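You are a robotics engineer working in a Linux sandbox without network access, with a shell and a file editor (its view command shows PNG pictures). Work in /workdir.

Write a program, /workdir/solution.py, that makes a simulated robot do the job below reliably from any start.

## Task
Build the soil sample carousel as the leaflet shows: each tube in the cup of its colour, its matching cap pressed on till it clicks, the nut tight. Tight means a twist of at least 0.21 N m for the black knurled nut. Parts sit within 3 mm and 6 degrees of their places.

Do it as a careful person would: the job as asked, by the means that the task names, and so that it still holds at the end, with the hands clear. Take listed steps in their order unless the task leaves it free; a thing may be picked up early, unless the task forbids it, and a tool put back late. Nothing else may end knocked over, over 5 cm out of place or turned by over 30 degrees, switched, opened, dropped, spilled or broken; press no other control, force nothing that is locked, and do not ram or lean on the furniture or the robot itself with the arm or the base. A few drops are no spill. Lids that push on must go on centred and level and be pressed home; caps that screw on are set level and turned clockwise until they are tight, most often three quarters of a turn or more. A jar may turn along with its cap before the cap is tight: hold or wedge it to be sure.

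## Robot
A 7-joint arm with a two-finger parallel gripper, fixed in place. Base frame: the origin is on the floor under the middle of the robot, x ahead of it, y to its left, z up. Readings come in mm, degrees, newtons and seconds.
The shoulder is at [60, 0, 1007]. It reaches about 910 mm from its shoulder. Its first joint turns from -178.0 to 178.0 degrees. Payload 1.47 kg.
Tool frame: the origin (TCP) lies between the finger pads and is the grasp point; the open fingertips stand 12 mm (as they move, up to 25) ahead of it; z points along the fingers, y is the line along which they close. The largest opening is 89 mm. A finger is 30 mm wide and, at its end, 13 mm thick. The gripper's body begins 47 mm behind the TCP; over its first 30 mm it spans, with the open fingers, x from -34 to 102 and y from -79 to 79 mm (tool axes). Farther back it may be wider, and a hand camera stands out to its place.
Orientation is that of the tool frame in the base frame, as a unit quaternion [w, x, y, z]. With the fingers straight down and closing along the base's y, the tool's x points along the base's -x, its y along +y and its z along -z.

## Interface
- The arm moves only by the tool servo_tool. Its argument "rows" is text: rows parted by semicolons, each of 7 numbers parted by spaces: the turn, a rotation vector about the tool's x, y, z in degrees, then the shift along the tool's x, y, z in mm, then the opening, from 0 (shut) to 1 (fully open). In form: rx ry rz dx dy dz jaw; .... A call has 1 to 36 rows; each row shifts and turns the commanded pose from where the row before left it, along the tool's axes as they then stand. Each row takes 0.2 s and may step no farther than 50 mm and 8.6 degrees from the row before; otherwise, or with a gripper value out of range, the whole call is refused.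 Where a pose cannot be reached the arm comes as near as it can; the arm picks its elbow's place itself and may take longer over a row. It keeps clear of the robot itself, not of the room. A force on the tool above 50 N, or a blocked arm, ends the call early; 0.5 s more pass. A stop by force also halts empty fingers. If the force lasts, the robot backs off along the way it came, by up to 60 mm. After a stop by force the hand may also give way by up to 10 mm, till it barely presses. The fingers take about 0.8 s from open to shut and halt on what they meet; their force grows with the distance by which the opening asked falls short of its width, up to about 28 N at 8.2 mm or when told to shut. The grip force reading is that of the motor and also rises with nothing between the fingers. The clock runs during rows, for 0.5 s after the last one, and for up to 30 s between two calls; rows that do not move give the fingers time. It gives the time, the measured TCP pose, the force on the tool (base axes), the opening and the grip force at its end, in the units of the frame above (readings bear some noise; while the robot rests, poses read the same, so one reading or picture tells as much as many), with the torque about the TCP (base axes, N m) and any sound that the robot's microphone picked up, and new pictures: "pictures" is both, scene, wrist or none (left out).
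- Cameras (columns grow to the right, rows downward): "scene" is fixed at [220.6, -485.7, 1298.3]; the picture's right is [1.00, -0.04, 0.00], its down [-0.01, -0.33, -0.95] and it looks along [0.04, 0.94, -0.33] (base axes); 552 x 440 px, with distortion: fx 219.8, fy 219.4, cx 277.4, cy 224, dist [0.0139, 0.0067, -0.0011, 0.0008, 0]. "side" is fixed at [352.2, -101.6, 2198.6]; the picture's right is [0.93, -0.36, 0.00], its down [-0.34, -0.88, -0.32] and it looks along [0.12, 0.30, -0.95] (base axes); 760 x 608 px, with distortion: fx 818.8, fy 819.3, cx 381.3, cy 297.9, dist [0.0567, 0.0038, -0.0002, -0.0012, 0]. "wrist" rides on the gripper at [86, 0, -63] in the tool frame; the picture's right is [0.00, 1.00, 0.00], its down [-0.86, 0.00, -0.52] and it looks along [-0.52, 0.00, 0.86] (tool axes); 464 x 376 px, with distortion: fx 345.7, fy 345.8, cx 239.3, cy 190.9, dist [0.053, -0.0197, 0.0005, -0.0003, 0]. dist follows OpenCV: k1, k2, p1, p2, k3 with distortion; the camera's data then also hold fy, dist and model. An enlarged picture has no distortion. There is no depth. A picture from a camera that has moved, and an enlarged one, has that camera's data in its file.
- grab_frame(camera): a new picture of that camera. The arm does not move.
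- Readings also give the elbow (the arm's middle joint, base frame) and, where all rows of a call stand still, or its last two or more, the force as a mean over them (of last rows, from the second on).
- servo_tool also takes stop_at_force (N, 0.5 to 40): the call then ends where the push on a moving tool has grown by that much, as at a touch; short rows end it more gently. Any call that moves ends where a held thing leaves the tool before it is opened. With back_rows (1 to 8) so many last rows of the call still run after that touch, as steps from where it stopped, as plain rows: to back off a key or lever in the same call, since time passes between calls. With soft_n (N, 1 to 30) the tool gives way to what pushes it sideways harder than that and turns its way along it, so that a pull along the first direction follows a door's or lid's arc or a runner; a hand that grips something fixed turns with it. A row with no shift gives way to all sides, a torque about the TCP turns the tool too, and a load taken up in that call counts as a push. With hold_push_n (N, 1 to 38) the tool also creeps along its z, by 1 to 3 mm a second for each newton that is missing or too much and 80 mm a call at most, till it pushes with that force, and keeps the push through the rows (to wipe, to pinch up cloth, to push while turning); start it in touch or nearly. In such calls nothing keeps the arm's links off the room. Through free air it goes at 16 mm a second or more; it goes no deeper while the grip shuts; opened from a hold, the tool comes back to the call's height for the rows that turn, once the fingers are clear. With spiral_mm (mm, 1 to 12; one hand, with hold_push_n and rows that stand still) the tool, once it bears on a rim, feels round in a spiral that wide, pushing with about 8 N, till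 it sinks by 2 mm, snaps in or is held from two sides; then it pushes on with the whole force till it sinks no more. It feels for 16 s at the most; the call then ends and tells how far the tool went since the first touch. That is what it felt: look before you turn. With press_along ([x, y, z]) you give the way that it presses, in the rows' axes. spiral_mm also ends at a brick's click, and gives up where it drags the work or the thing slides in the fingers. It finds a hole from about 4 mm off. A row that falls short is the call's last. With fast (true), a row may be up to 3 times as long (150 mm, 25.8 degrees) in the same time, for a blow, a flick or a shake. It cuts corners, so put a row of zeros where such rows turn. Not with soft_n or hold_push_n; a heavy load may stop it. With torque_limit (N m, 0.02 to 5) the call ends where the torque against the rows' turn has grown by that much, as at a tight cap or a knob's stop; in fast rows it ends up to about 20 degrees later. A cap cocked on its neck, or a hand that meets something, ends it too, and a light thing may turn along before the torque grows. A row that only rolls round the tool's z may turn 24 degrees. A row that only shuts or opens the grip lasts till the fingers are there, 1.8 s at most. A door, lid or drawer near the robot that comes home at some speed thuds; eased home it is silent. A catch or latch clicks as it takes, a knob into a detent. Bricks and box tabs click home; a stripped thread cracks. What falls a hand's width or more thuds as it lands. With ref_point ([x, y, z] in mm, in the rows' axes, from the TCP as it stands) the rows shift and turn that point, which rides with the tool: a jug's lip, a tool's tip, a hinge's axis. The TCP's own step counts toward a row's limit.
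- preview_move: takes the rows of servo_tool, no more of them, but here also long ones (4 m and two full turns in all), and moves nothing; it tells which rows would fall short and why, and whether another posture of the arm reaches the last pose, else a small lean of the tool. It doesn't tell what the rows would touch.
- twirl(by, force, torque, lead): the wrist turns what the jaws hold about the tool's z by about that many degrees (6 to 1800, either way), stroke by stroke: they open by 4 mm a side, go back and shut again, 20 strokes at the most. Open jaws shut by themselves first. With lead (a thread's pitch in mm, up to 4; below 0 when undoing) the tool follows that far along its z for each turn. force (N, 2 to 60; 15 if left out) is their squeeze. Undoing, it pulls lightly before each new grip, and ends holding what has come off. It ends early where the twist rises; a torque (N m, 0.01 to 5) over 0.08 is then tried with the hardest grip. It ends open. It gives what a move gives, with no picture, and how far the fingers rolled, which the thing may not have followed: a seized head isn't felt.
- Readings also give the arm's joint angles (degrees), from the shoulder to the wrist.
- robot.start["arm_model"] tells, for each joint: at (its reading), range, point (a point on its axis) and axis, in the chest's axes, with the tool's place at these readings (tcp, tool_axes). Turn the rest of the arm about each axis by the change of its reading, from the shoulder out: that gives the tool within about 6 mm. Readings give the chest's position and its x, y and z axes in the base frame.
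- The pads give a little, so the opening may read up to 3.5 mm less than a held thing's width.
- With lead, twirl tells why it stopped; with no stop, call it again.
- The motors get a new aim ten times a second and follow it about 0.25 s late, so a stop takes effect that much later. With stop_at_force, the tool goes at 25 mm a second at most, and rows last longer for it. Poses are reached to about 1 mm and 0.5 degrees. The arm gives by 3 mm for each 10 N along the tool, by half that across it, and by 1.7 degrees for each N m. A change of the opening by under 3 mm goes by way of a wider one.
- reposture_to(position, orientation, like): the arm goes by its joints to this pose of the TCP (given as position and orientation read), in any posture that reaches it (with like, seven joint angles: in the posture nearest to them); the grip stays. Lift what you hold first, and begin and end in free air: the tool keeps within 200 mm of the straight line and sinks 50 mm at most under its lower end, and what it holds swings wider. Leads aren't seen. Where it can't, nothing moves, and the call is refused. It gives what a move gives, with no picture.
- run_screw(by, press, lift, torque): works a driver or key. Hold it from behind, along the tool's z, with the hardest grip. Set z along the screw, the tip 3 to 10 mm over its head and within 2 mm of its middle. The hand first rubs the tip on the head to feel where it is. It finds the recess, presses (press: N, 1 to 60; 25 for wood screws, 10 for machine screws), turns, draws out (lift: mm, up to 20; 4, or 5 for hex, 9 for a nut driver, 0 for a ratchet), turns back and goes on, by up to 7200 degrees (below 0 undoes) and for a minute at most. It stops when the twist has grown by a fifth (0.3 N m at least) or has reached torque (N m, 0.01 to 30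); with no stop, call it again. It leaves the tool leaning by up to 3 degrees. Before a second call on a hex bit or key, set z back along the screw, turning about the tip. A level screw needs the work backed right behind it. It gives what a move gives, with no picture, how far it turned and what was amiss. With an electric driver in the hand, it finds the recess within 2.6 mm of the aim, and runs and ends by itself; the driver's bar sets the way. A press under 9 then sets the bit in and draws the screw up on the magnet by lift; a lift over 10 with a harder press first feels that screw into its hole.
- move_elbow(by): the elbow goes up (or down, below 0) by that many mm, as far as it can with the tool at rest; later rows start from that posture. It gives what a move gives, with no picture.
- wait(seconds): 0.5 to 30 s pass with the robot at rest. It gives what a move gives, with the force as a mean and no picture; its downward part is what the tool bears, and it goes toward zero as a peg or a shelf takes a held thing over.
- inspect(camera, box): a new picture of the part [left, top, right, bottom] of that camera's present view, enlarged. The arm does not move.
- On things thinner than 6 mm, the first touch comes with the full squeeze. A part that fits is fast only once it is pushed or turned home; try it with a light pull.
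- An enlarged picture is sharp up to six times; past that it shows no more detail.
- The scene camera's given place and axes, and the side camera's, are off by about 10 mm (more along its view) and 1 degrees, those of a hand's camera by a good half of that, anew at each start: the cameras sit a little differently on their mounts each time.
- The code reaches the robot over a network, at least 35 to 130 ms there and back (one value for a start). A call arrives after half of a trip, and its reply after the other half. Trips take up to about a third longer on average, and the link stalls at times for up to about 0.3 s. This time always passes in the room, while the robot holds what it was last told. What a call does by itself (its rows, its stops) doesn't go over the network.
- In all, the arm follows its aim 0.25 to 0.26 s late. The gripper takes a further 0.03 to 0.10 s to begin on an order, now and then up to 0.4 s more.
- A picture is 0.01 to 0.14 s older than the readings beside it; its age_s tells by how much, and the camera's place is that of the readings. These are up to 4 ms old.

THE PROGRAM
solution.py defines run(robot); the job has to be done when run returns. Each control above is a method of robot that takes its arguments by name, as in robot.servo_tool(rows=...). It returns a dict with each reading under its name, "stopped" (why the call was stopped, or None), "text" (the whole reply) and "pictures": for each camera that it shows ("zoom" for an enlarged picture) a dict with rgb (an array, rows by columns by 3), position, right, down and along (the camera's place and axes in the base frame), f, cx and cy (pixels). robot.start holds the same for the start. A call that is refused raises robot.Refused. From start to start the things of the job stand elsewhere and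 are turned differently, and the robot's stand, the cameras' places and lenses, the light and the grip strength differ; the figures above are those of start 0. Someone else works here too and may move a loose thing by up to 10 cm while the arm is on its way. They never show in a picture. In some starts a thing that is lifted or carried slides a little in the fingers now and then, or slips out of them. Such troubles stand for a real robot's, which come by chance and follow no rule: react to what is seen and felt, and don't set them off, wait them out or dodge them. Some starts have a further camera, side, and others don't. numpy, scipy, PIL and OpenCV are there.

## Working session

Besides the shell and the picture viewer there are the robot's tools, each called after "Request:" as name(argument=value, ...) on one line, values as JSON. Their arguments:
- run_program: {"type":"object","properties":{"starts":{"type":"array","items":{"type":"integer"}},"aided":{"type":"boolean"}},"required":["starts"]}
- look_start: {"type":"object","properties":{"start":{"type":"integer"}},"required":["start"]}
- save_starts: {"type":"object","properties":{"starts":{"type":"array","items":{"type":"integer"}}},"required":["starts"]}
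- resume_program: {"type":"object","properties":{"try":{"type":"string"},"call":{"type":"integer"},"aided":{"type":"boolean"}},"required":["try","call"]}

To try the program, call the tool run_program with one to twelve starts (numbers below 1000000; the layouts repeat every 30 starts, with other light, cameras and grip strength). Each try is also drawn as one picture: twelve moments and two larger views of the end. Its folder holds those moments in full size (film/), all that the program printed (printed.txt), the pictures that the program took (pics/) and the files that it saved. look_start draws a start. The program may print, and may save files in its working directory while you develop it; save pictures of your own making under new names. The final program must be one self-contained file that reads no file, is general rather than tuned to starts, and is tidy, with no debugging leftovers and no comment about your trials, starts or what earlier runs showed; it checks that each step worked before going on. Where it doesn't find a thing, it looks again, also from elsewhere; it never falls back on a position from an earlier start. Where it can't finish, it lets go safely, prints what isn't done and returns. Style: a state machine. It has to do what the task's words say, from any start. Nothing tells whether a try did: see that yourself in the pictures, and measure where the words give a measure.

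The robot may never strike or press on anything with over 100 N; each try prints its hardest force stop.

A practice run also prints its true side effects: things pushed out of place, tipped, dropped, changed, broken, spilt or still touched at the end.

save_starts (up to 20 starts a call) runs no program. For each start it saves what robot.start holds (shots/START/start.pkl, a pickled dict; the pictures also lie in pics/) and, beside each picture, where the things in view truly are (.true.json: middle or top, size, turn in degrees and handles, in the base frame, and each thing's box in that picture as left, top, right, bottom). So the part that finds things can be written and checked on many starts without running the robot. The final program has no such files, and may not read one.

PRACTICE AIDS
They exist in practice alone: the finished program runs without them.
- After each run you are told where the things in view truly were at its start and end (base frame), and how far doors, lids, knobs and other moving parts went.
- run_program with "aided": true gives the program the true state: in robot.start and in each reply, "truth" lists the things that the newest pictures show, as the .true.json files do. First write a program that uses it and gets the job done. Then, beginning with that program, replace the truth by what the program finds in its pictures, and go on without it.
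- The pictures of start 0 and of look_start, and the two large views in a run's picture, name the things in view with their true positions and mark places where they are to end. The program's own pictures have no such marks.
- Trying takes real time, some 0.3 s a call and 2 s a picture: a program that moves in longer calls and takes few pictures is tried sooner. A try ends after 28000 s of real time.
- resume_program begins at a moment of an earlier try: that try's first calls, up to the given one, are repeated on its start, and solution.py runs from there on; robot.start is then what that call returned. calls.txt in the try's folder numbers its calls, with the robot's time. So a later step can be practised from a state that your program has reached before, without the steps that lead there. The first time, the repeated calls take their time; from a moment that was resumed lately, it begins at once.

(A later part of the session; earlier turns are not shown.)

```bash
cd /workdir && cat dev/a_geom.py dev/b_arm.py dev/c_shapes.py
```

```text
"""Builds the soil sample carousel: a state machine over sight, planning and guarded moves.

Lengths are in mm, angles in degrees, forces in N, all in the base frame unless said otherwise.
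A hand pose is (x, y, z, heading, tilt): the fingers close along a level line, the hand camera
looks towards the heading, and a positive tilt points the fingers towards the heading too.
"""
from contextlib import suppress
from dataclasses import dataclass, field
from enum import Enum, auto
from functools import cached_property
from itertools import chain, product

import cv2
import numpy as np
from scipy.ndimage import gaussian_filter1d, label, maximum_filter
from scipy.sparse.csgraph import connected_components
from scipy.spatial import cKDTree
from scipy.spatial.transform import Rotation

UP = np.array([0.0, 0.0, 1.0])


class Trouble(Exception):
    """A step did not work out; it may be tried again."""


class GiveUp(Exception):
    """The job cannot be finished."""


# ---------------------------------------------------------------------------------------------
# Geometry
# ---------------------------------------------------------------------------------------------

def norm(v):
    return np.sqrt(dot(v, v))


def unit(v):
    return v / np.maximum(norm(v), 1e-9)[..., None]


def dot(a, b):
    return np.einsum("...i,...i->...", a, b)


def square_to(axis, v):
    """The part of a vector that is square to a unit axis."""
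    return v - axis * dot(axis, v)[..., None]


def wrap(angle):
    return (angle + 180.0) % 360.0 - 180.0


def bearing(v):
    return np.degrees(np.arctan2(v[..., 1], v[..., 0]))


def towards(angle):
    """The level unit vector of a bearing."""
    a = np.radians(angle)
    return np.stack([np.cos(a), np.sin(a), np.zeros_like(a)], -1)


def turn(vector):
    return Rotation.from_rotvec(vector, degrees=True).as_matrix()


def frame(position=(0, 0, 0), rotation=np.eye(3)):
    """A 4 x 4 pose."""
    pose = np.eye(4)
    pose[:3, :3], pose[:3, 3] = rotation, position
    return pose


def upright(position, yaw=0.0):
    return frame(position, turn(UP * yaw))


def apply(pose, points):
    return points @ pose[:3, :3].T + pose[:3, 3]


def yaw_of(pose):
    return float(bearing(pose[:3, 0]))


def lean_of(pose):
    """The angle between a part's axis and the vertical."""
    return float(np.degrees(np.arccos(np.clip(pose[2, 2], -1, 1))))


def tool_axes(hand):
    """Rotation matrices of hand poses."""
    hand = np.asarray(hand, float)
    ahead, tilt = towards(hand[..., 3]), np.radians(hand[..., 4])[..., None]
    x = -ahead * np.cos(tilt) - UP * np.sin(tilt)
    z = ahead * np.sin(tilt) - UP * np.cos(tilt)
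    return np.stack([x, np.cross(z, x), z], -1)


def tool_frame(hand):
    return frame(hand[:3], tool_axes(hand))


def hand_of(pose):
    """The hand pose nearest to a tool frame."""
    heading = bearing(pose[:3, 1]) - 90.0
    tilt = np.degrees(np.arctan2(pose[:3, 2] @ towards(heading), -pose[2, 2]))
    return np.array([*pose[:3, 3], heading, tilt])


def levelled(pose):
    """A pose with its axis set exactly upright, level or upside down, whichever is nearest."""
    axis = pose[:3, 2]
    exact = UP * np.sign(axis[2]) if abs(axis[2]) > 0.7 else unit(axis * [1, 1, 0])
    return frame(pose[:3, 3], Rotation.align_vectors([exact], [axis])[0].as_matrix() @ pose[:3, :3])


def raised(hand, by):
    return np.asarray(hand, float) + np.array([0, 0, by, 0, 0.0])


def between(start, goal, step, angle=7.5):
    """Hand poses along the straight way, the start left out."""
    change = goal - start
    count = int(max(norm(change[:3]) / step, norm(change[3:]) / angle)) + 1
    return start + change * np.linspace(0, 1, count + 1)[1:, None]


# ---------------------------------------------------------------------------------------------
# The arm
# ---------------------------------------------------------------------------------------------

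FULL_OPENING = 89.0
UPPER_ARM = (293.0, 52.5)       # along the link, and across it
FOREARM = (342.5, 77.5)
WRIST = (247.0, 76.0)
HOP_ANGLES, HOP_LENGTH = np.array([30, 30, 30, 30, 30, 30, 70.0]), 170.0


def fingertip(opening):
    """How far the fingertips stand ahead of the TCP."""
    return float(np.interp(opening, [0, 26, 45, 65, 89], [24.4, 25.2, 23.6, 20.1, 12.0]))


def posture(hands, shoulder):
    """Joint angles with the elbow on top, the reach to spare, the wrist and the forearm's axis."""
    hands = np.asarray(hands, float)
    axes = tool_axes(hands)
    z = axes[..., 2]
    knuckle = hands[..., :3] - WRIST[0] * z - shoulder
    upper, fore = np.hypot(*UPPER_ARM), np.hypot(*FOREARM)
    forearm = unit(knuckle * [1, 1, 0])
    for _ in range(8):
        across = unit(square_to(z, forearm))
        wrist = knuckle - WRIST[1] * across
        span = np.clip(norm(wrist), 60.0, upper + fore - 1e-6)
        slope = np.arctan2(norm(wrist[..., :2]), wrist[..., 2])
        lower = (slope + np.arccos((fore ** 2 + span ** 2 - upper ** 2) / (2 * fore * span))
                 + np.arctan2(FOREARM[1], FOREARM[0]))
        forearm = towards(bearing(wrist)) * np.sin(lower)[..., None] + UP * np.cos(lower)[..., None]
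    higher = (slope - np.arccos((upper ** 2 + span ** 2 - fore ** 2) / (2 * upper * span))
              - np.arctan2(UPPER_ARM[1], UPPER_ARM[0]))

    def twist(a, b, axis):
        return np.arctan2(dot(np.cross(a, b), axis), dot(a, b))

    joints = np.stack([np.radians(bearing(wrist)), higher, 0 * higher, lower - higher,
                       twist(towards(bearing(wrist) + 90), np.cross(across, z), forearm),
                       np.arctan2(dot(forearm, across), dot(forearm, z)),
                       twist(across, axes[..., 0], z)], -1)
    return np.degrees(joints), upper + fore - norm(wrist), wrist + shoulder, forearm


class Arm:
    """Moves the hand, and keeps track of its commanded pose and of what was heard."""

    def __init__(self, robot):
        self.robot, self.reply, self.heard = robot, robot.start, ""
        self.shoulder = (np.array(robot.start["chest position"])
                         + np.array(robot.start["arm_model"]["point"][1]))
        self.aim = self.measured
        self.jaw = min(self.opening / FULL_OPENING, 1.0)

    @property
    def measured(self):
        w, x, y, z = self.reply["orientation"]
        return frame(self.reply["position"], Rotation.from_quat([x, y, z, w]).as_matrix())

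    @property
    def hand(self):
        return hand_of(self.aim)

    @property
    def opening(self):
        return self.reply["opening"]

    @property
    def joints(self):
        return np.array(self.reply["joint angles"])

    def ease(self, hands):
        """How well hand poses lie within reach and joint ranges; below zero they do not."""
        joints, spare, wrist, _ = posture(hands, self.shoulder)
        return np.minimum.reduce([spare - 5, 167 - abs(joints[..., 6]), 140 - abs(joints[..., 4]),
                                  joints[..., 5] - 15, 160 - joints[..., 3],
                                  norm((wrist - self.shoulder)[..., :2]) - 170])

    def call(self, control, **arguments):
        self.reply = getattr(self.robot, control)(**arguments)
        self.heard += str(self.reply.get("heard") or "")
        return self.reply

    def settle(self):
        self.call("wait", seconds=0.5)

    def run_rows(self, rows, **guards):
        """Runs rows of turn and shift with the grip as it is; False if they ended early."""
        text = ";".join(" ".join("%.4f" % value for value in (*row, self.jaw)) for row in rows)
        reply = self.call("servo_tool", rows=text, **guards)
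        return not reply["stopped"] and "out of reach" not in reply["text"]

    def follow(self, hands, **guards):
        """Goes through closely spaced hand poses; False if the move ended early."""
        for first in range(0, len(hands), 36):
            poses = [self.aim, *map(tool_frame, hands[first:first + 36])]
            steps = [np.linalg.inv(before) @ after for before, after in zip(poses, poses[1:])]
            rows = [[*Rotation.from_matrix(step[:3, :3]).as_rotvec(degrees=True), *step[:3, 3]]
                    for step in steps]
            arrived = self.run_rows(rows, **guards)
            self.aim = poses[-1] if arrived else self.measured
            if not arrived:
                if "on the row's line" in self.reply["text"]:
                    way = unit(poses[-1][:3, 3] - poses[0][:3, 3])
                    self.aim = frame(poses[0][:3, 3] + way * dot(way, self.aim[:3, 3] - poses[0][:3, 3]),
                                     poses[-1][:3, :3])
                return False
        return True

    def line(self, goal, step=30.0, **guards):
        """Goes straight to a hand pose, turning the short way; False if it ended early."""
        start, goal = self.hand, np.array(goal, float)
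        goal[3] = start[3] + wrap(goal[3] - start[3])
        return self.follow(between(start, goal, step), **guards)

    def feel(self, goal, force):
        """Goes gently towards a hand pose; True if it met nothing on the way."""
        return self.line(goal, 4.0, stop_at_force=force)

    def press(self, force, turns=(0, 0, 0), **spiral):
        """Pushes down, turning about the vertical or feeling round in a spiral."""
        down = -self.aim[2, :3]
        self.run_rows([[*(angle * down), 0, 0, 0] for angle in turns], hold_push_n=force,
                      press_along=[float(v) for v in down], **spiral)
        self.aim = self.measured

    def swing(self, hand):
        """Goes by the joints to a pose in free air, with the elbow on top; False if it ended early."""
        x, y, z, w = Rotation.from_matrix(tool_axes(hand)).as_quat()
        stopped = self.call("reposture_to", position=[float(v) for v in hand[:3]],
                            orientation=[float(v) for v in (w, x, y, z)],
                            like=[float(v) for v in posture(hand, self.shoulder)[0]])["stopped"]
        self.aim = self.measured if stopped else tool_frame(hand)
        return not stopped

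    def glide(self, hands, gently=False):
        """Goes along poses in free air by the joints, in hops so short that it stays near them.

        Gently, it goes through every pose, and only the last step of each hop is by the joints.
        """
        postures, joints, first = posture(hands, self.shoulder)[0], self.joints, 0
        for index, hand in enumerate(hands):
            if (index + 1 < len(hands) and (abs(postures[index + 1] - joints) < HOP_ANGLES).all()
                    and (gently or norm(hands[index + 1, :3] - self.hand[:3]) < HOP_LENGTH)):
                continue
            if gently and not self.follow(hands[first:index]) and self.reply["stopped"]:
                return False
            try:
                arrived = self.swing(hand)
            except self.robot.Refused:
                arrived = self.line(hand)
            if not arrived:
                return False
            joints, first = postures[index], index + 1
        return True

    def twirl(self, **arguments):
        """Turns what is between the fingers and unwinds the wrist; True if the twist ended it."""
        wrist = self.joints[6]
        stopped = self.call("twirl", **arguments)["stopped"]
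        self.run_rows([[0, 0, (wrist - self.joints[6]) / 16, 0, 0, 0]] * 16)
        self.aim = self.measured
        return bool(stopped)

    def set_opening(self, width):
        self.jaw = float(np.clip(width / FULL_OPENING, 0, 1))
        self.run_rows([[0] * 6])


# ---------------------------------------------------------------------------------------------
# What the kit looks like. A part's z runs up its axis from its foot, its x points at its mark.
# ---------------------------------------------------------------------------------------------

SEATS = {"yellow": -18.0, "green": 54.0, "blue": 126.0, "purple": 198.0, "red": 270.0}
SEAT_RADIUS = 46.0
SPINDLE_TIP = 183.1
BASE_PLATE = 6.0
STANDING, LYING, INVERTED = 0.0, 90.0, 180.0

# Against the table's colour: hue, its spread, and the least saturation that counts in full.
HUES = {"red": (0, 13, 0.2), "orange": (24, 9, 0.5), "brass": (38, 9, 0.3), "yellow": (47, 9, 0.2),
        "green": (137, 30, 0.15), "blue": (223, 14, 0.22), "purple": (272, 22, 0.15),
        "grey": (227, 28, 0.08)}
COLOURS = [*HUES, "black"]
SHOWS, LACKS, BESIDE = 1, 0, -1     # a colour at a point; beside the outline it lacks, seen from either end


def around(radius, z, count, centre=(0, 0)):
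    """Points of a level circle, and their outward directions."""
    outward = towards(np.arange(count) * 360.0 / count)
    return outward * radius + [*centre, z], outward


def seat_centre(colour):
    return SEAT_RADIUS * towards(SEATS[colour])[:2]


@dataclass
class Shape:
    """The bodies, edges and colours of a thing, and where it is gripped."""

    radius: float
    height: float
    colour: str = None
    grip_width: float = 0.0
    grip_depth: float = 0.0
    flange: float = 0.0
    symmetry: int = 0               # like sectors, told apart by the mark; 0 for a round thing
    postures: tuple = (STANDING,)
    mark: np.ndarray = None         # points on the mark
    mark_sign: float = -1.0         # whether the mark is darker or lighter than its ground
    bodies: np.ndarray = field(default_factory=lambda: np.zeros((0, 6)))    # x y inner outer z z
    edges: np.ndarray = field(default_factory=lambda: np.zeros((0, 7)))     # point, tangent, flank
    dabs: np.ndarray = field(default_factory=lambda: np.zeros((0, 8)))      # point, normal, colour, shows
    hull: np.ndarray = field(default_factory=lambda: np.zeros((0, 3)))

    def middle(self, poses):
        return poses[..., :3, 3] + poses[..., :3, 2] * self.height / 2

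    def lowest(self, pose):
        """The height of the lowest point."""
        return pose[2, 3] + (self.hull @ pose[2, :3]).min()

    def distances(self, pose, points):
        """How far points are from the cylinder that holds the shape."""
        x, y, z = ((points - self.middle(pose)) @ pose[:3, :3]).T
        return np.maximum(np.hypot(x, y) - self.radius, abs(z) - self.height / 2)

    def add_edges(self, points, tangents, flank=0.0):
        rows = np.c_[points, np.broadcast_to(tangents, points.shape), np.full(len(points), flank)]
        self.edges = np.vstack([self.edges, rows])

    def circle(self, radius, z, centre=(0, 0)):
        points, outward = around(radius, z, int(np.clip(2.5 * radius, 16, 72)), centre)
        self.add_edges(points, np.cross(UP, outward))

    def line(self, start, end, flank=0.0):
        start, end = np.array(start, float), np.array(end, float)
        count = int(np.clip(norm(end - start) / 2.5, 2, 24))
        self.add_edges(start + np.outer((np.arange(count) + 0.5) / count, end - start),
                       unit(end - start), flank)

    def flanks(self, radius, bottom, top):
        """The outline of a cylinder's side, which moves with the eye."""
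        for side in (radius, -radius):
            self.line((0, 0, bottom + 1), (0, 0, top - 1), side)

    def body(self, inner, outer, bottom, top, centre=(0, 0)):
        self.bodies = np.vstack([self.bodies, [*centre, inner, outer, bottom, top]])
        for z in np.linspace(bottom, top, int((top - bottom) / 8) + 2):
            self.hull = np.vstack([self.hull, around(outer, z, int(outer) + 2, centre)[0]])

    def paint(self, points, normals, colour=None, shows=SHOWS):
        """Where a colour must show, or must not."""
        rows = np.c_[points, unit(np.broadcast_to(normals, points.shape) * 1.0),
                     np.tile([COLOURS.index(colour or self.colour), shows], (len(points), 1))]
        self.dabs = np.vstack([self.dabs, rows])

    def paint_puck(self, inner, bottom):
        """Paints a squat round part all over, and the ground about it in any other colour."""
        face = max(inner + 3, self.radius - 5)
        self.paint(around(face, self.height, 8)[0], UP)
        self.paint(around(face, bottom, 8)[0], -UP)
        self.paint(*around(self.radius, (bottom + self.height) / 2, 8))
        for z, way in ((bottom - 2, -1), (self.height + 2, 1)):
            points, outward = around(self.radius + 4, z, 10)
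            self.paint(points, 0.4 * UP - outward * way, shows=BESIDE)

    def hub(self):
        """The hub of a plate or of the star, with its mark."""
        self.body(6.45, 12, 0, self.height)
        self.circle(12, self.height)
        self.circle(6.3, self.height)
        self.flanks(12, self.flange + 1, self.height)
        self.mark = np.array([[x, 0, self.height] for x in (7.5, 8.5, 9.5)])


def base_shape():
    shape = Shape(99, SPINDLE_TIP, symmetry=4)
    for side in (0, 90, 180, 270):
        out, along = towards(side), towards(side + 90)
        shape.line(69.6 * out - 68 * along + 5.9 * UP, 69.6 * out + 68 * along + 5.9 * UP)
        shape.line(28.5 * out - 23 * along + 48.5 * UP, 28.5 * out + 23 * along + 48.5 * UP)
        shape.body(0, 8, 6, 48.7, 21 * (out + along)[:2])
    shape.hull = np.vstack([shape.hull, shape.edges[:, :3]])
    shape.body(0, 28.3, 6, 48.7)
    shape.body(0, 6, 48.7, 164.5)
    shape.body(0, 3, 164.5, SPINDLE_TIP)
    shape.circle(19.3, 51.4)
    shape.circle(3, SPINDLE_TIP)
    shape.flanks(4, 167, SPINDLE_TIP - 1)
    shape.mark = np.array([[x, 0, 51.4] for x in (9.0, 11.0, 13.0, 15.0, 17.0)])
    return shape


def collar_shape():
    shape = Shape(14, 9, "brass", 28, 6.5, postures=(STANDING, LYING))
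    shape.body(6.5, 14, 0, 9)
    for z, rim in ((0, 0.7), (9, 8.3)):
        shape.circle(14, rim)
        shape.circle(6.8, z)
    shape.flanks(14, 0, 9)
    shape.paint_puck(6.5, 0)
    return shape


def cup_plate_shape():
    shape = Shape(64, 44, "purple", 24, 14, flange=11.5, symmetry=1)
    shape.body(0, 64, 0, 4.3)
    shape.circle(64, 4.0)
    shape.hub()
    for colour in SEATS:
        centre = seat_centre(colour)
        shape.body(13.75, 17, 4.3, 10.8, centre)
        shape.circle(16.9, 11.3, centre)
        shape.circle(17, 4.3, centre)
        shape.circle(13.75, 4.8, centre)
        shape.paint(around(15.4, 10.8, 8, centre)[0], UP, colour)
        shape.paint(np.array([[*centre, 4.3]]), UP, colour, shows=LACKS)
    return shape


def guide_plate_shape():
    shape = Shape(65, 42, "grey", 24, 17, flange=5, symmetry=5, mark_sign=1.0)
    shape.body(60, 65, 0, 5)
    shape.body(0, 32, 0, 5)
    shape.circle(65, 5.4)
    shape.circle(65, 0)
    shape.hub()
    for colour, angle in SEATS.items():
        centre = seat_centre(colour)
        shape.body(13.8, 19, 0, 5, centre)
        shape.body(0, 14, 0, 5, 48 * towards(angle + 36)[:2])
        shape.circle(13.75, 5.4, centre)
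        shape.circle(13.75, 0.4, centre)
        shape.paint(np.array([r * towards(angle + a) + 5 * UP
                              for r, a in ((25, 0), (40, 36), (58, 24), (58, 48))]), UP)
        shape.paint(around(6, 2, 3, centre)[0], UP, shows=LACKS)
    shape.paint(around(72, 3, 15)[0], UP, shows=LACKS)
    return shape


def tube_shape(colour):
    shape = Shape(13, 75, colour, 26, 20, postures=(STANDING, LYING, INVERTED))
    shape.body(11.5, 13, 0, 75)
    shape.body(0, 13, 0, 2)
    for z in (12, 36, 48, 64):
        shape.circle(13, z)
    shape.circle(12.7, 75)
    shape.circle(11.4, 75)
    shape.flanks(13, 11, 75)
    for z in (16, 24, 32, 52, 60):
        shape.paint(*around(13, z, 10))
    for z in (6, 41, 44, 70):
        shape.paint(*around(13, z, 10), shows=LACKS)
    return shape


def cap_shape(colour):
    shape = Shape(16, 14.3, colour, 32, 11.3, postures=(STANDING, LYING, INVERTED))
    shape.body(13.2, 15.6, 0, 14.3)
    shape.body(0, 15.4, 8, 14.3)
    shape.circle(15.85, 0)
    shape.circle(15.35, 14.3)
    shape.circle(13.2, 0)
    shape.circle(13.2, 7.7)
    shape.flanks(15.8, 0, 14.3)
    shape.paint_puck(0, 0)
    shape.paint(around(4, 14.3, 4)[0], UP)
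    return shape


def star_shape():
    shape = Shape(54, 20, "orange", 24, 13.5, flange=5, symmetry=5)
    shape.body(0, 20, 0, 5)
    shape.hub()
    for angle in SEATS.values():
        out, along = towards(angle), towards(angle + 90)
        for side in (8 * along, -8 * along):
            shape.line(20 * out + side + 5 * UP, 46 * out + side + 5 * UP)
        outward = towards(angle + np.arange(-75, 76, 25))
        shape.add_edges(46 * out + 8 * outward + 5 * UP, np.cross(UP, outward))
        for radius in (26, 36, 46):
            shape.body(0, 7.8, 0, 5, radius * out[:2])
        shape.paint(np.outer((20, 30, 40, 50), out) + 5 * UP, UP)
        shape.paint(np.array([r * towards(angle + a) + 3 * UP
                              for r, a in ((34, 36), (46, 20), (46, 52), (61, 0))]), UP, shows=LACKS)
    return shape


def nut_shape():
    shape = Shape(16, 20, "black", 32, 12, postures=(STANDING, LYING, INVERTED))
    shape.body(4.3, 15.6, 6.8, 19.6)
    shape.body(4.3, 9, 0, 6.5)
    for radius, z in ((15.5, 19.5), (15.6, 6.8), (4.2, 20), (9, 0), (4.3, 0)):
        shape.circle(radius, z)
    shape.flanks(15.8, 6.5, 20)
    shape.paint_puck(4.3, 6.5)
    shape.paint(*around(9, 2, 8))
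    shape.flanks(9, -1, 7)
    return shape


@dataclass(eq=False)
class Thing:
    """A part of the kit, or its base."""

    name: str
    shape: Shape
    seat: np.ndarray = None         # its place in the frame of the base
    pose: np.ndarray = None         # None while it is lost
    last_seen: np.ndarray = None    # where to look first once it is lost
    handy_at: np.ndarray = None     # a pose at which it can wait for its turn
    fitted: bool = False
    searches: int = 0
    failures: int = 0
    trips: int = 0
    failed_grasps: list = field(default_factory=list)
    shunned: list = field(default_factory=list)     # centres and radii of spots not to be used

    @property
    def kind(self):
        return self.name.split()[-1]

    @property
    def on_spindle(self):
        return not self.seat[:2, 3].any()

    @property
    def entry(self):
        """How far above its place the part is well clear of all that it goes over or into."""
        return {"cap": 50.0, "tube": 66.0}.get(self.kind, SPINDLE_TIP + 15 - self.seat[2, 3])

    def lose(self, point=None):
        self.last_seen = self.shape.middle(self.pose) if point is None else point
        self.pose, self.fitted, self.searches = None, False, 0


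def make_parts():
    """The parts in the order of the leaflet."""
    return [Thing("collar", collar_shape(), upright((0, 0, 51.7))),
            Thing("cup plate", cup_plate_shape(), upright((0, 0, 60.9))),
            Thing("guide plate", guide_plate_shape(), upright((0, 0, 105.0))),
            *(Thing(f"{c} tube", tube_shape(c), upright((*seat_centre(c), 64.9))) for c in SEATS),
            *(Thing(f"{c} cap", cap_shape(c), upright((*seat_centre(c), 132.2))) for c in SEATS),
            Thing("star", star_shape(), upright((0, 0, 147.3))),
            Thing("nut", nut_shape(), upright((0, 0, 167.3)))]
```

```bash
cd /workdir && cat dev/d_sight.py
```

```text
# ---------------------------------------------------------------------------------------------
# Sight
# ---------------------------------------------------------------------------------------------

CLEAR = 32


def finger_boxes(opening):
    """The boxes of the finger on the side of +y: lowest and highest corner in the tool frame."""
    y, tip = opening / 2, fingertip(opening)
    return np.array([[[-15, y, tip - 38], [15, y + 7, tip]],
                     [[-8, y, tip - 50], [8, y + 13, tip]],
                     [[-12, y + 2, tip - 75], [12, y + 24, tip - 36]],
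                     [[-12, y + 2, tip - 80], [12, y + 40, tip - 52]]])


class Camera:
    """The hand camera: where it sits on the tool, and how it renders the table's colour."""

    def __init__(self, picture, tool):
        axes = np.array([picture["right"], picture["down"], picture["along"]]).T
        self.mount = np.linalg.inv(tool) @ frame(picture["position"], Rotation.from_matrix(axes).as_matrix())
        self.box = [0, 0, picture["rgb"].shape[1], picture["rgb"].shape[0]]
        self.ground = np.ones(3)

    def hand_at(self, eye, heading, tilt):
        """The hand pose that puts the camera at a point."""
        hand = np.array([0, 0, 0, heading, tilt], float)
        hand[:3] = eye - tool_axes(hand) @ self.mount[:3, 3]
        return hand

    def hand_facing(self, point, distance, heading, tilt):
        along = tool_axes([0, 0, 0, heading, tilt]) @ self.mount[:3, 2]
        return self.hand_at(point - distance * along, heading, tilt)


class View:
    """An undistorted picture of the hand camera, with the pose of the tool that took it."""

    def __init__(self, picture, camera, tool, opening):
        self.rgb, self.camera, self.tool, self.opening = picture["rgb"], camera, tool, opening
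        self.focal, self.centre = picture["f"], np.array([picture["cx"], picture["cy"]])
        self.size = np.array(self.rgb.shape[1::-1])
        self.tones = np.sqrt(self.rgb.astype(np.float32))
        smooth = cv2.GaussianBlur(self.tones, (0, 0), 0.8)
        x, y = (cv2.Sobel(smooth, -1, *way) / 8 for way in ((1, 0), (0, 1)))
        self.faintest = max(0.07, 4 * float(np.median(norm(x[::4, ::4]))))
        doubled = np.stack([dot(x, x) - dot(y, y), 2 * dot(x, y)], -1)
        strength = dot(x, x) + dot(y, y) + (3 * self.faintest) ** 2
        self.directions = cv2.GaussianBlur(doubled / strength[..., None], (0, 0), 1.4)

    @property
    def pose(self):
        return self.tool @ self.camera.mount

    @property
    def eye(self):
        return self.pose[:3, 3]

    def project(self, points):
        """The pixels of points, and whether they lie in the picture."""
        pose = self.pose
        x, y, depth = np.moveaxis((points - pose[:3, 3]) @ pose[:3, :3], -1, 0)
        scale = self.focal / np.maximum(depth, 1.0)
        u, v = x * scale + self.centre[0], y * scale + self.centre[1]
        inside = (u > 2) & (v > 2) & (u < self.size[0] - 3) & (v < self.size[1] - 3) & (depth > 20)
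        return np.stack([u, v], -1), inside

    def rays(self, pixels):
        local = np.concatenate([(pixels - self.centre) / self.focal, np.ones_like(pixels[..., :1])], -1)
        return local @ self.pose[:3, :3].T

    def read(self, image, points, *layers):
        """What an image of this view holds at points, and whether they lie in it."""
        pixels, inside = self.project(points)
        pixels = np.rint(pixels * inside[..., None]).astype(int)
        return image[(pixels[..., 1], pixels[..., 0], *layers)], inside

    @cached_property
    def colours(self):
        """How strongly each pixel shows each colour; it counts in full from CLEAR on."""
        relative = np.float32(cv2.GaussianBlur(self.rgb, (0, 0), 0.7) / self.camera.ground)
        hue, saturation, value = cv2.split(cv2.cvtColor(relative, cv2.COLOR_RGB2HSV))
        layers = [saturation / least * (abs(wrap(hue - middle)) < spread) * (value > 0.2)
                  for middle, spread, least in HUES.values()]
        layers[COLOURS.index("grey")] *= (value < 0.95) & (saturation < 0.3)
        layers.append((0.62 - value) / 0.17 * (saturation < 0.35))
        return np.uint8(np.clip(CLEAR * np.stack(layers, -1), 0, 255))

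    def behind_fingers(self, points, margin=0.8):
        to_tool, hidden = np.linalg.inv(self.tool), np.zeros(len(points), bool)
        for mirror in ([1, 1, 1], [1, -1, 1]):
            eye = self.camera.mount[:3, 3] * mirror
            way = apply(to_tool, points) * mirror - eye + 1e-9
            for low, high in finger_boxes(self.opening):
                crossings = np.sort([(low - margin - eye) / way, (high + margin - eye) / way], axis=0)
                hidden |= crossings[0].max(1) < np.minimum(crossings[1].min(1), 1.0)
        return hidden

    def shows(self, points, things):
        """Which points lie in the picture, hidden neither by fingers nor by (shape, pose) pairs."""
        seen = self.project(points)[1] & ~self.behind_fingers(points)
        return seen & ~behind(points, self.eye, things)


def behind(points, eye, things):
    """Which points are hidden from an eye by the bodies of (shape, pose) pairs."""
    hidden, skin = np.zeros(len(points), bool), 0.25
    rays = unit(points - eye)
    for shape, pose in things:
        middle = shape.middle(pose) - eye
        if not (dot(middle, middle) - (rays @ middle) ** 2 < shape.radius ** 2 + shape.height ** 2 / 4).any():
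            continue
        to_part = np.linalg.inv(pose)
        local = apply(to_part, points)
        way = apply(to_part, eye) - local + 1e-9
        x, y, inner, outer, bottom, top = shape.bodies.T[:, :, None]
        enter, leave = np.sort([(bottom + skin - local[:, 2]) / way[:, 2],
                                (top - skin - local[:, 2]) / way[:, 2]], axis=0).clip(0, 1)
        x, y = local[:, 0] - x, local[:, 1] - y
        nearest = np.clip(-(x * way[:, 0] + y * way[:, 1]) / dot(way[:, :2], way[:, :2]), enter, leave)
        first, least, last = (np.hypot(x + t * way[:, 0], y + t * way[:, 1]) for t in (enter, nearest, leave))
        hidden |= ((leave > enter) & (least < outer - skin)
                   & (np.maximum(first, last) > inner + skin)).any(0)
    return hidden


def placed(poses, points, shifted=True):
    """Points, or directions, of a part at one pose or at many."""
    turned = points @ np.swapaxes(poses[..., :3, :3], -1, -2)
    return turned + poses[..., None, :3, 3] if shifted else turned


def outline(edges, poses, eye):
    """The points and tangents of a shape's edges as an eye sees them."""
    points, tangents = placed(poses, edges[:, :3]), placed(poses, edges[:, 3:6], shifted=False)
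    sideways = np.cross(tangents, eye - points)
    distance = np.maximum(norm(sideways), 20.0)[..., None]
    sideways, radius = unit(sideways), edges[:, 6:]
    lean = radius / distance
    return points + radius * (sideways * np.sqrt(1 - lean ** 2) + np.cross(sideways, tangents) * lean), tangents


def picture_normals(view, points, tangents):
    along = unit(view.project(points + 0.1 * tangents)[0] - view.project(points)[0])
    return along, np.stack([-along[..., 1], along[..., 0]], -1)


def match_edges(shape, pose, view, others, reach):
    """Seeks the shape's visible edges in a picture, up to reach mm from where they should be.

    Gives the indices of the edges sought, whether each was found, and the plane through the eye
    that it was found in, as a normal in the camera's axes.
    """
    points, tangents = outline(shape.edges, pose, view.eye)
    sought = np.flatnonzero(view.shows(points, [(shape, pose), *others]))
    if len(sought) < 8:
        return sought[:0], np.zeros(0, bool), np.zeros((0, 3))
    pixels = view.project(points[sought])[0]
    along, across = picture_normals(view, points[sought], tangents[sought])
    reach = max(1.5, reach * view.focal / norm(pose[:3, 3] - view.eye))
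    steps = np.arange(-reach - 3, reach + 3.1, 0.5)
    profiles = 0
    for aside in (-1.5, 0, 1.5):
        at = (pixels + aside * along)[:, None] + steps[:, None] * across[:, None]
        profiles = profiles + cv2.remap(view.tones, at.astype(np.float32), None, cv2.INTER_LINEAR,
                                        borderMode=cv2.BORDER_REPLICATE) / 3
    slope = 2 * norm(gaussian_filter1d(profiles, 1.3, axis=1, order=1))
    before, here, after = slope[:, :-2], slope[:, 1:-1], slope[:, 2:]
    offsets = steps[1:-1] + 0.25 * (before - after) / np.minimum(before - 2 * here + after, -1e-9)
    peaks = (here >= before) & (here > after) & (here > view.faintest) & (abs(offsets) < reach)
    merit = peaks * here / (here + 0.5) * np.exp(-np.minimum(offsets / reach, 2).clip(-2) ** 2)
    best = np.arange(len(sought)), merit.argmax(1)
    found = pixels + np.where(peaks[best], offsets[best], 0)[:, None] * across
    planes = unit(np.cross(view.rays(found), view.rays(found + along))) @ view.pose[:3, :3]
    return sought, peaks[best], planes


def misfit(shape, pose, view, match):
    """For the edges found: their points, planes, distances from these, and the noise to expect."""
    sought, found, planes = match
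    points = outline(shape.edges[sought[found]], pose, view.eye)[0]
    planes, rays = planes[found] @ view.pose[:3, :3].T, points - view.eye
    return points, planes, dot(planes, rays), np.hypot(0.15, 0.4 * norm(rays) / view.focal)


def moved(pose, change, axes, pivot):
    """A pose shifted along axes and turned about them at a pivot."""
    rotation = turn(axes @ change[3:])
    return frame(pivot + axes @ change[:3] - rotation @ pivot, rotation) @ pose


def adjust(shape, guess, views, slack, others=(), axes=np.eye(3), reaches=(4, 2, 1, 0.7),
           calibrate=False, starts=None):
    """Fits a shape's edges to pictures; slack tells how far it may shift and turn, along axes.

    With calibrate, the camera's mount is fitted too; starts then gives for each view the pose
    at which that view by itself shows the shape.
    """
    camera, pivot = views[0].camera, shape.middle(guess)
    slack = np.r_[slack, np.array([20, 20, 20, 2, 2, 2]) * calibrate]
    mount, change, pose = camera.mount, np.zeros(12), guess
    for reach in reaches:
        matches = [match_edges(shape, start, view, others, reach)
                   for view, start in zip(views, starts or [pose] * len(views))]
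        for step in range(6 if starts else 3):
            normal, target = np.eye(12), -change
            for view, match in zip(views, matches):
                points, planes, gaps, noise = misfit(shape, pose, view, match)
                own = view.pose[:3, :3]
                rows = slack * np.c_[planes @ axes, np.radians(np.cross(points - pivot, planes)) @ axes,
                                     -planes @ own, -np.radians(np.cross(points - view.eye, planes)) @ own]
                scale = np.maximum(noise, 20 / 2.5 ** step if starts else reach / 3)
                weights = 0.1 / noise ** 2 / (1 + (gaps / scale) ** 2)
                normal, target = normal + rows.T @ (rows * weights[:, None]), target - rows.T @ (gaps * weights)
            change = change + np.linalg.solve(normal, target)
            pose = moved(guess, (change * slack)[:6], axes, pivot)
            camera.mount = mount @ frame((change * slack)[6:9], turn((change * slack)[9:]))
        starts = None
    return pose


def colour_support(shape, poses, view, visible=True):
    """How well the colours agree at one pose or at many, from 0 to 1, and how many dabs tell."""
    points, normals = placed(poses, shape.dabs[:, :3]), placed(poses, shape.dabs[:, 3:6], shifted=False)
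    strength, inside = view.read(view.colours, points, shape.dabs[:, 6].astype(int))
    rays, shows = unit(view.eye - points), shape.dabs[:, 7]
    from_below = (shows == BESIDE) & (dot(rays, poses[..., None, :3, 2]) < 0)
    counts = inside & visible & (dot(normals, rays) * np.where(from_below, -1, 1) > 0.15)
    must, must_not = counts & (shows == SHOWS), counts & (shows != SHOWS)

    def mean(values, where):
        return (values * where).sum(-1) / (where.sum(-1) + 0.3)

    usual = np.maximum(mean(strength, must), CLEAR)[..., None]
    right = mean(np.minimum(strength / CLEAR, 1), must)
    wrong = mean(np.clip(2 * strength / usual - 0.6, 0, 1), must_not)
    return right * (1 - wrong), must.sum(-1)


def edge_support(shape, poses, view):
    """How well edges of the right direction lie near the shape's at many poses, and how many tell."""
    points, tangents = outline(shape.edges[::len(shape.edges) // 70 + 1], poses, view.eye)
    doubled, inside = view.read(view.directions, points)
    x, y = np.moveaxis(picture_normals(view, points, tangents)[1], -1, 0)
    agreement = inside * (doubled[..., 0] * (x * x - y * y) + doubled[..., 1] * 2 * x * y)
    return agreement.sum(-1) / (inside.sum(-1) + 1), inside.sum(-1)


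@dataclass
class Sighting:
    """A pose, and how well the pictures bear it out."""

    pose: np.ndarray
    edges: float        # share of the visible edges that are there
    colour: float
    count: int          # edges sought
    dabs: int = 0       # points at which the colour was seen
    mark: float = 9.0   # how clearly the mark tells the turn

    @property
    def good(self):
        return self.count >= 20 and self.edges > 0.5 and self.colour > (0.2 if self.edges > 0.85 else 0.5)

    @property
    def absent(self):
        return self.count >= 40 and self.edges < 0.5 and self.colour < 0.4

    @property
    def merit(self):
        return self.edges * self.count / (self.count + 8) + self.colour * self.dabs / (self.dabs + 2)

    @property
    def tally(self):
        """Like merit, but it grows with the number of edges that the pose explains."""
        return (self.edges - 0.45) * self.count * self.colour


def judge(shape, pose, views, others=()):
    sought, there, agreement, dabs = 0, 0, 0.0, 0
    for view in views:
        match = match_edges(shape, pose, view, others, 1.0)
        _, _, gaps, noise = misfit(shape, pose, view, match)
        sought, there = sought + len(match[0]), there + (abs(gaps) < 0.3 + 1.5 * noise).sum()
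        if shape.colour:
            visible = view.shows(apply(pose, shape.dabs[:, :3]), [(shape, pose), *others])
            share, count = colour_support(shape, pose, view, visible)
            agreement, dabs = agreement + share * count, dabs + count
    return Sighting(pose, there / max(sought, 1), agreement / dabs if dabs else 1.0, sought, dabs)


def turn_to_mark(shape, pose, views, others=()):
    """Of the like turns of a part, the one that has its mark in place; and how clear that is."""
    turns = [pose @ upright((0, 0, 0), 360.0 * k / shape.symmetry) for k in range(shape.symmetry)]
    contrasts = []
    for option in turns:
        samples = [np.zeros(1)]
        for view in views:
            rows = [apply(option, shape.mark + [0, y, 0]) for y in (0, -3, 3)]
            on, *beside = (view.read(view.tones, row)[0].mean(-1) for row in rows)
            clear = np.all([view.shows(row, [(shape, option), *others]) for row in rows], axis=0)
            samples.append(np.min(shape.mark_sign * (on - np.array(beside)), axis=0)[clear])
        contrasts.append(np.concatenate(samples).mean())
    order = np.argsort(contrasts)
    return turns[order[-1]], contrasts[order[-1]] - max(contrasts[order[-2]], 0)


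def resting_poses(shape, posture, centres):
    """The poses of a part in a posture about each of some centres, at all turns that differ."""
    sector = 360.0 if posture == LYING else 360.0 / shape.symmetry if shape.symmetry else 1.0
    step = 15.0 if posture == LYING else 6.0 if shape.symmetry == 4 else 9.0
    turns = Rotation.from_euler("yz", [[posture, yaw] for yaw in np.arange(0, sector, step)],
                                degrees=True).as_matrix()
    poses = np.tile(np.eye(4), (len(centres), len(turns), 1, 1))
    poses[..., :3, :3] = turns
    poses[..., :3, 3] = centres[:, None] - turns[:, :, 2] * shape.height / 2
    return poses.reshape(-1, 4, 4)


def propped_poses(shape, pose):
    """Poses near to one in which the part is propped up on one side, its lowest point as high as before."""
    middle, poses = shape.middle(pose), []
    for lift, way in product((3, 6, 10, 16, 26), towards(np.arange(0, 360, 30.0))):
        lean = np.degrees(np.arctan2(lift, max(1.5 * shape.radius, 0.8 * shape.height)))
        poses.append(moved(pose, np.r_[0, 0, 0, lean * way], np.eye(3), middle))
        poses[-1][2, 3] += apply(pose, shape.hull)[:, 2].min() - apply(poses[-1], shape.hull)[:, 2].min()
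    shifts = np.array([frame((x, y, 0)) for x, y in product(range(-6, 7, 2), repeat=2)])
    return (shifts[:, None] @ np.array(poses)).reshape(-1, 4, 4)


def coloured_places(shape, view, level):
    """Points at a level which the picture shows near to a patch that may be the part."""
    def distance_to(mask):
        return cv2.distanceTransform(np.uint8(~mask), cv2.DIST_L2, 3).clip(0, 1e4) * pixel

    pixel = (view.eye[2] - level) / max(-view.pose[2, 2], 0.5) / view.focal
    coloured = view.colours[..., COLOURS.index(shape.colour)] > 0.8 * CLEAR
    small = shape.radius < 30
    too_wide = distance_to(distance_to(~coloured) > 30) < 36
    near = distance_to(distance_to(~coloured | too_wide) > 2) < (40 if shape.symmetry == 1 else 12)
    step = max((3.0 if small else 5.0) / pixel, 1.0)
    pixels = np.mgrid[0:view.size[0] - 1:step, 0:view.size[1] - 1:step].reshape(2, -1).T
    rays = view.rays(pixels[near[pixels[:, 1].astype(int), pixels[:, 0].astype(int)]])
    rays = rays[unit(rays)[:, 2] < -0.5]
    points = view.eye + rays * (level - view.eye[2]) / rays[:, 2:]
    return points[~view.behind_fingers(points, 3.0)]


def pooled(measure, shape, poses, views, doubt):
    """A measure of support at many poses, as a mean over the views that see each."""
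    total, weight = np.zeros(len(poses)), np.full(len(poses), float(doubt))
    for view in views:
        seen = np.flatnonzero(view.project(shape.middle(poses))[1])
        for some in np.array_split(seen, len(seen) // 2000 + 1):
            share, count = measure(shape, poses[some], view)
            total[some] += share * count
            weight[some] += count
    return total / weight


def likeliest(shape, poses, views):
    """The pose whose edges some pictures support best."""
    return poses[pooled(edge_support, shape, poses, views, 25).argmax()]


def best_poses(shape, poses, views, count):
    """The few poses, well apart, that some pictures support best, each with its merit."""
    merit = 3 * pooled(edge_support, shape, poses, views, 25)
    if shape.colour:
        merit += pooled(colour_support, shape, poses, views, 5)
    best = []
    while len(best) < count and merit.max(initial=0) > 0:
        best.append((merit.max(), poses[merit.argmax()]))
        near = norm(shape.middle(poses) - shape.middle(best[-1][1])) < 15
        merit[near & (abs(poses[:, 2, 2] - best[-1][1][2, 2]) < 0.5)] = 0
    return best


def posture_of(pose):
    return 90.0 * round(lean_of(pose) / 90)


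def resting_slack(pose, height=3.0):
    lean = 8.0 * (3 < lean_of(pose) < 177)
    return np.array([8, 8, height, lean, lean, 10])


def depth_points(first, second):
    """Points, in the first camera's frame, of all that shows edges in two pictures side by side."""
    baseline = second.eye - first.eye
    down = unit(np.cross(first.pose[:3, 2], baseline))
    axes = np.stack([unit(baseline), down, np.cross(unit(baseline), down)], 1)
    lens = np.array([[first.focal, 0, first.centre[0]], [0, first.focal, first.centre[1]], [0, 0, 1]])
    span = 112
    pair = [cv2.warpPerspective(view.rgb, lens @ axes.T @ view.pose[:3, :3] @ np.linalg.inv(lens),
                                tuple(map(int, view.size)), borderMode=cv2.BORDER_REPLICATE)
            for view in (first, second)]
    matcher = cv2.StereoSGBM_create(0, span, 5, P1=300, P2=1500, disp12MaxDiff=1, uniquenessRatio=15,
                                    speckleWindowSize=60, speckleRange=1)
    shift = matcher.compute(*(np.pad(image, ((0, 0), (span, 0), (0, 0))) for image in pair))[:, span:] / 16
    tones = cv2.GaussianBlur(np.sqrt(pair[0].astype(np.float32)), (0, 0), 1)
    along, across = (norm(cv2.Sobel(tones, -1, *way) / 8) for way in ((1, 0), (0, 1)))
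    telling = (along > 2 * first.faintest) & (along > 0.35 * across)
    v, u = np.nonzero(telling & (shift > 8) & (np.arange(first.size[0]) > shift + 2))
    local = np.c_[u - first.centre[0], v - first.centre[1], np.full(len(u), first.focal)]
    points = first.eye + (local * norm(baseline) / shift[v, u, None]) @ axes.T
    clear = ~first.behind_fingers(points, 4.0) & ~second.behind_fingers(points, 4.0)
    return apply(np.linalg.inv(first.pose), points[clear])
```

```bash
cd /workdir && cat dev/e_scene.py
```

```text
# ---------------------------------------------------------------------------------------------
# The scene: where the things are, as far as the pictures tell
# ---------------------------------------------------------------------------------------------

CELL = 8.0


def showing(views, point):
    """The views that have a point in the picture and look down on it."""
    return [view for view in views if view.project(point)[1] and unit(view.eye - point)[2] > 0.4]


def seated(shape, pose, place):
    """Whether a part is where it belongs."""
    turned = abs(wrap(yaw_of(pose) - yaw_of(place))) * (shape.symmetry > 0)
    off = shape.middle(pose) - shape.middle(place)
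    return norm(off[:2]) < 3.5 and abs(off[2]) < 2 and turned < 5 and lean_of(pose) < 5


class Scene:
    def __init__(self, shoulder):
        self.shoulder = shoulder
        self.base = Thing("base", base_shape())
        self.parts = make_parts()
        self.clutter = np.zeros((0, 3))     # points of the things that are no part of the kit
        self.floor_space = np.zeros((0, 3))  # x, y and the distance to where the bare table ends

    @property
    def table(self):
        return self.base.pose[2, 3]

    @property
    def spindle(self):
        return self.base.pose[:2, 3]

    @property
    def loose(self):
        return [part for part in self.parts if not part.fitted]

    def named(self, name):
        return next(part for part in self.parts if part.name == name)

    def socket(self, part):
        """The part that a tube goes into, or that a cap goes onto."""
        return self.named("guide plate" if part.kind == "tube" else f"{part.shape.colour} tube")

    def place_of(self, part):
        return self.base.pose @ part.seat

    def others(self, *left_out):
        return [(thing.shape, thing.pose) for thing in (self.base, *self.parts)
                if thing.pose is not None and thing not in left_out]

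    def obstacles(self, *left_out):
        return np.vstack([self.clutter, *(apply(pose, shape.hull) for shape, pose in self.others(*left_out))])

    def carousel(self, before=None):
        """Points of the carousel as it will be in the end, or when it is a part's turn."""
        parts = self.parts[:self.parts.index(before)] if before else self.parts
        return np.vstack([apply(self.base.pose, self.base.shape.hull),
                          *(apply(self.place_of(part), part.shape.hull) for part in parts)])

    def over_base(self, points):
        return abs(apply(np.linalg.inv(self.base.pose), points)[..., :2]).max(-1) < 76

    def above_ground(self, shape, pose):
        """How far a part's lowest point is above the table, or above the base's plate."""
        above = shape.lowest(pose) - self.table
        return above - BASE_PLATE * (above > BASE_PLATE / 2 and self.over_base(shape.middle(pose)))

    def room_at(self, places):
        """How far the bare table reaches about some places."""
        distances, nearest = cKDTree(self.floor_space[:, :2]).query(places)
        return self.floor_space[nearest, 2] - distances

    def over_place(self, part):
        """Whether a part stands on the axis of its place."""
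        off = part.shape.middle(part.pose) - part.shape.middle(self.place_of(part))
        return norm(off[:2]) < 4 and off[2] > -3 and lean_of(part.pose) < 8

    def find_base(self, views, cloud):
        """Seeks the base under whatever stands about as high as its motor."""
        shape = self.base.shape
        cloud = cloud[norm(cloud[:, :2] - self.shoulder[:2]) > 250]
        counts, levels = np.histogram(cloud[:, 2], self.shoulder[2] + np.arange(-500, 0, 2.0))
        level = levels[gaussian_filter1d(counts * 1.0, 2).argmax()]
        tops = np.unique(np.rint(cloud[abs(cloud[:, 2] - level - 42) < 12, :2] / 6), axis=0) * 6
        grid = self.shoulder[:2] + np.mgrid[-720:721:5, -720:721:5].reshape(2, -1).T
        grid = grid[cKDTree(tops).query_ball_point(grid, 40, return_length=True) > 20]
        feet = np.c_[grid, np.full(len(grid), level - 6)]
        candidates = []
        for view in views:
            poses = resting_poses(shape, STANDING, feet[view.project(feet)[1]] + UP * shape.height / 2)
            candidates += [(merit, pose, view) for merit, pose in best_poses(shape, poses, [view], 2)]
        sightings = [judge(shape, adjust(shape, pose, [view], resting_slack(pose, 8)), [view])
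                     for _, pose, view in sorted(candidates, key=lambda candidate: -candidate[0])[:6]]
        best = max(sightings, key=lambda sighting: sighting.tally, default=None)
        self.base.pose = best.pose if best and best.good else None

    def base_in(self, view):
        """Where one picture shows the base, were the camera mounted as it is taken to be."""
        shape, pose = self.base.shape, self.base.pose
        shifts = np.mgrid[-30:31:3, -30:31:3, -12:13:6].reshape(3, -1).T
        poses = np.tile(pose, (len(shifts), 1, 1))
        poses[:, :3, 3] += shifts
        return adjust(shape, likeliest(shape, poses, [view]), [view], (8, 8, 8, 1, 1, 3))

    def calibrate(self, views):
        """Fits the base and the camera's mount to pictures from many sides; gives the support."""
        shape = self.base.shape
        pairs = [(view, self.base_in(view)) for view in views]
        pairs = [(view, pose) for view, pose in pairs if judge(shape, pose, [view]).good]
        if len(pairs) < 6:
            return Sighting(self.base.pose, 0, 0, 0)
        views, starts = map(list, zip(*pairs))
        pose = adjust(shape, self.base.pose, views, (20, 20, 20, 0, 0, 5), calibrate=True, starts=starts,
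                      reaches=(1, 1.5, 1, 0.7, 0.7))
        sighting = judge(shape, pose, views)
        self.base.pose, sighting.mark = turn_to_mark(shape, pose, views)
        return sighting

    def learn_ground(self, views):
        """Takes the table's colour, about the base, as the measure of all colours."""
        ring = np.vstack([around(r, self.table, 90, self.spindle)[0] for r in range(110, 230, 15)])
        samples = np.vstack([view.read(view.rgb, ring)[0][view.shows(ring, [])] for view in views]) * 1.0
        pale = samples[np.ptp(samples, axis=1) < 0.35 * samples.max(1)]
        views[0].camera.ground = np.median(pale / pale.mean(1, keepdims=True), axis=0) * np.median(pale)

    def sight(self, part, guess, views):
        """Fits a part that rests somewhere, and settles which end of it is which."""
        shape, others = part.shape, self.others(part)
        views = showing(views, shape.middle(guess))
        if not views:
            return Sighting(guess, 0, 0, 0)

        def fit(start, reaches):
            above, lying = self.above_ground(shape, start), abs(start[2, 2]) < 0.06
            flat = (lying or abs(start[2, 2]) > 0.998) and above < 3
            start = levelled(frame(-above * UP) @ start) if flat else start
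            slack = resting_slack(start, 0.7 * lying if flat else 3)
            pose = adjust(shape, start, views, slack, others, reaches=reaches)
            if flat and abs(pose[2, 2] - start[2, 2]) > 0.07:
                return fit(pose, reaches)
            return judge(shape, pose, views, others)

        sighting = fit(guess, (4, 3, 2, 1, 0.7))
        if sighting.edges < 0.75 and sighting.colour > 0.4:
            pose = likeliest(shape, propped_poses(shape, sighting.pose), views)
            pose = adjust(shape, pose, views, (8, 8, 4, 8, 8, 10), others, reaches=(4, 3, 2))
            loose = fit(pose, (1.5, 1, 0.7))
            if loose.edges > sighting.edges + 0.1 and shape.lowest(loose.pose) > self.table - 3:
                sighting = loose
        if INVERTED in shape.postures and sighting.merit > 1:
            flips = np.array([sighting.pose @ frame(UP * (shape.height + shift), np.diag([1.0, -1, -1]))
                              for shift in np.linspace(-0.4, 0.4, 25) * shape.height])
            sighting = max(sighting, fit(likeliest(shape, flips, views), (3, 2, 1, 0.7)),
                           key=lambda option: option.tally)
        if part.kind == "collar" and lean_of(sighting.pose) > 90:
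            sighting.pose = sighting.pose @ frame(UP * shape.height, np.diag([1.0, -1, -1]))
        if shape.symmetry > 1 and sighting.good:
            sighting.pose, sighting.mark = turn_to_mark(shape, sighting.pose, views, others)
        return sighting

    def vacant(self, part, poses):
        """The poses of a part that no other part is known to take."""
        taken = cKDTree(np.vstack([self.shoulder, *(
            apply(pose, np.vstack([shape.hull, shape.hull * [0.4, 0.4, 1]]))
            for shape, pose in self.others(part, self.base))]))
        for share in (0.15, 0.5):
            core = poses[:, :3, 3] + share * part.shape.height * poses[:, :3, 2]
            poses = poses[taken.query(core, distance_upper_bound=9)[0] > 9]
        return poses

    def resting(self, part, views, postures, levels=(0, BASE_PLATE)):
        """Poses at rest on some levels that have the part's colours in one of the pictures."""
        shape, found = part.shape, [np.zeros((0, 4, 4))]
        for view, level, posture in product(views[::1 + (len(views) > 8)], levels, postures):
            rest = shape.radius if posture == LYING else shape.height / 2
            places = coloured_places(shape, view, self.table + level + rest + 2)
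            places = places[norm(places[:, :2] - self.shoulder[:2]) < 950]
            places = places[self.over_base(places)] if level == BASE_PLATE else places
            poses = self.vacant(part, resting_poses(shape, posture, places))
            colour = pooled(colour_support, shape, poses, [view], 1)
            found.append(poses[np.argsort(-colour)[:min(250, (colour > 0.2).sum())]])
        return np.concatenate(found)

    def guesses(self, part, views):
        """Sets of poses at which a part may be, the likeliest first."""
        shape = part.shape
        yield self.resting(part, views, (STANDING, LYING) if part.kind == "tube" else (STANDING,))
        if part is self.loose[0]:
            heights = np.arange(0, SPINDLE_TIP - part.seat[2, 3], 3.0)
            yield resting_poses(shape, STANDING, shape.middle(self.place_of(part)) + np.outer(heights, UP))
        if part.kind != "tube" and LYING in shape.postures:
            yield self.resting(part, views, (LYING,))
        yield self.resting(part, views, shape.postures[:2], (20, 35, 50, 110, 140))

    def find(self, part, views):
        """Seeks a lost part all over some pictures; a pose off the ground needs better support."""
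        best, found = 1.0, None
        for poses in self.guesses(part, views):
            for _, pose in best_poses(part.shape, poses, views, 3):
                sighting = self.sight(part, pose, views)
                aloft = self.above_ground(part.shape, sighting.pose) > 3
                merit = sighting.merit - 0.2 * aloft
                if sighting.good and merit > best and (aloft or len(self.vacant(part, sighting.pose[None]))):
                    best, found = merit, sighting.pose
                if best > 1.7:
                    break
            if best > 1.55:
                break
        if found is not None:
            part.pose = found
            self.clutter = self.clutter[cKDTree(apply(found, part.shape.hull)).query(self.clutter)[0] > 12]

    def review(self, views):
        """Gives up for lost the parts that some pictures should show and do not.

        Those on the carousel are only asked for while nothing can be hiding them.
        """
        hidden = self.named("star").fitted or any(part.pose is None for part in self.parts)
        for part in self.parts:
            if part.pose is not None and not (part.fitted and (part.on_spindle or hidden)):
                seen = showing(views, part.shape.middle(part.pose))
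                if judge(part.shape, part.pose, seen, self.others(part)).absent:
                    print(f"the {part.name} is no longer where it was")
                    part.lose()

    def map_clutter(self, cloud, views):
        """Keeps, of the points above the table, the clumps that all views bear out and no part explains.

        What is known to stand taller than any part stays on the map till a view gainsays it.
        """
        cloud = np.vstack([cloud, *[self.clutter[self.clutter[:, 2] > self.table + 100]] * 4])
        cloud = cloud[(cloud[:, 2] > self.table + 6) & (norm(cloud[:, :2] - self.shoulder[:2]) < 1150)]
        cloud = cloud[~self.over_base(cloud)]
        cloud = cloud[cKDTree(self.obstacles()[len(self.clutter):]).query(cloud)[0] > 12]
        cells, which, counts = np.unique(np.rint(cloud / CELL), axis=0, return_inverse=True, return_counts=True)
        points = np.stack([np.bincount(which.ravel(), axis) for axis in cloud.T], 1) / counts[:, None]
        points = points[counts >= 4]
        edges, inside = np.array([view.read(norm(view.directions), points) for view in views]).transpose(1, 0, 2)
        points = points[(inside * (edges < 0.15)).sum(0) <= 0.15 * inside.sum(0)]
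        tree = cKDTree(points)
        _, clumps = connected_components(tree.sparse_distance_matrix(tree, 2 * CELL))
        self.clutter = points[np.bincount(clumps)[clumps] >= 20]

    def map_table(self, views):
        """Finds how far the bare table reaches about each point of it."""
        steps = np.arange(-900, 901, CELL)
        grid = np.stack(np.meshgrid(self.shoulder[0] + steps, self.shoulder[1] + steps, [self.table]), -1)
        points = grid.reshape(-1, 3)
        seen, pale = np.zeros((2, len(points)))
        for view in views:
            colour, inside = view.read(cv2.GaussianBlur(view.rgb, (0, 0), 1.5) / view.camera.ground, points)
            inside[inside] = view.shows(points[inside], self.others())
            seen += inside
            pale += inside & (np.ptp(colour, axis=1) < 0.15 * colour.max(1)) & (colour.mean(1) > 0.5)
        bare = (pale >= 2) & (pale > 0.75 * seen) | self.over_base(points)
        bare |= cKDTree(self.obstacles()[len(self.clutter):, :2]).query(points[:, :2])[0] < CELL
        patches = label(~bare.reshape(grid.shape[:2]))[0]
        bare = (patches == 0) | (np.bincount(patches.ravel())[patches] < 25)
        room = CELL * cv2.distanceTransform(np.uint8(bare), cv2.DIST_L2, 5)
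        regions = label(room > 2 * CELL)[0].ravel()
        on_table = regions == regions[norm(points[:, :2] - self.spindle).argmin()]
        self.floor_space = np.c_[points[:, :2], room.ravel()][on_table]
```

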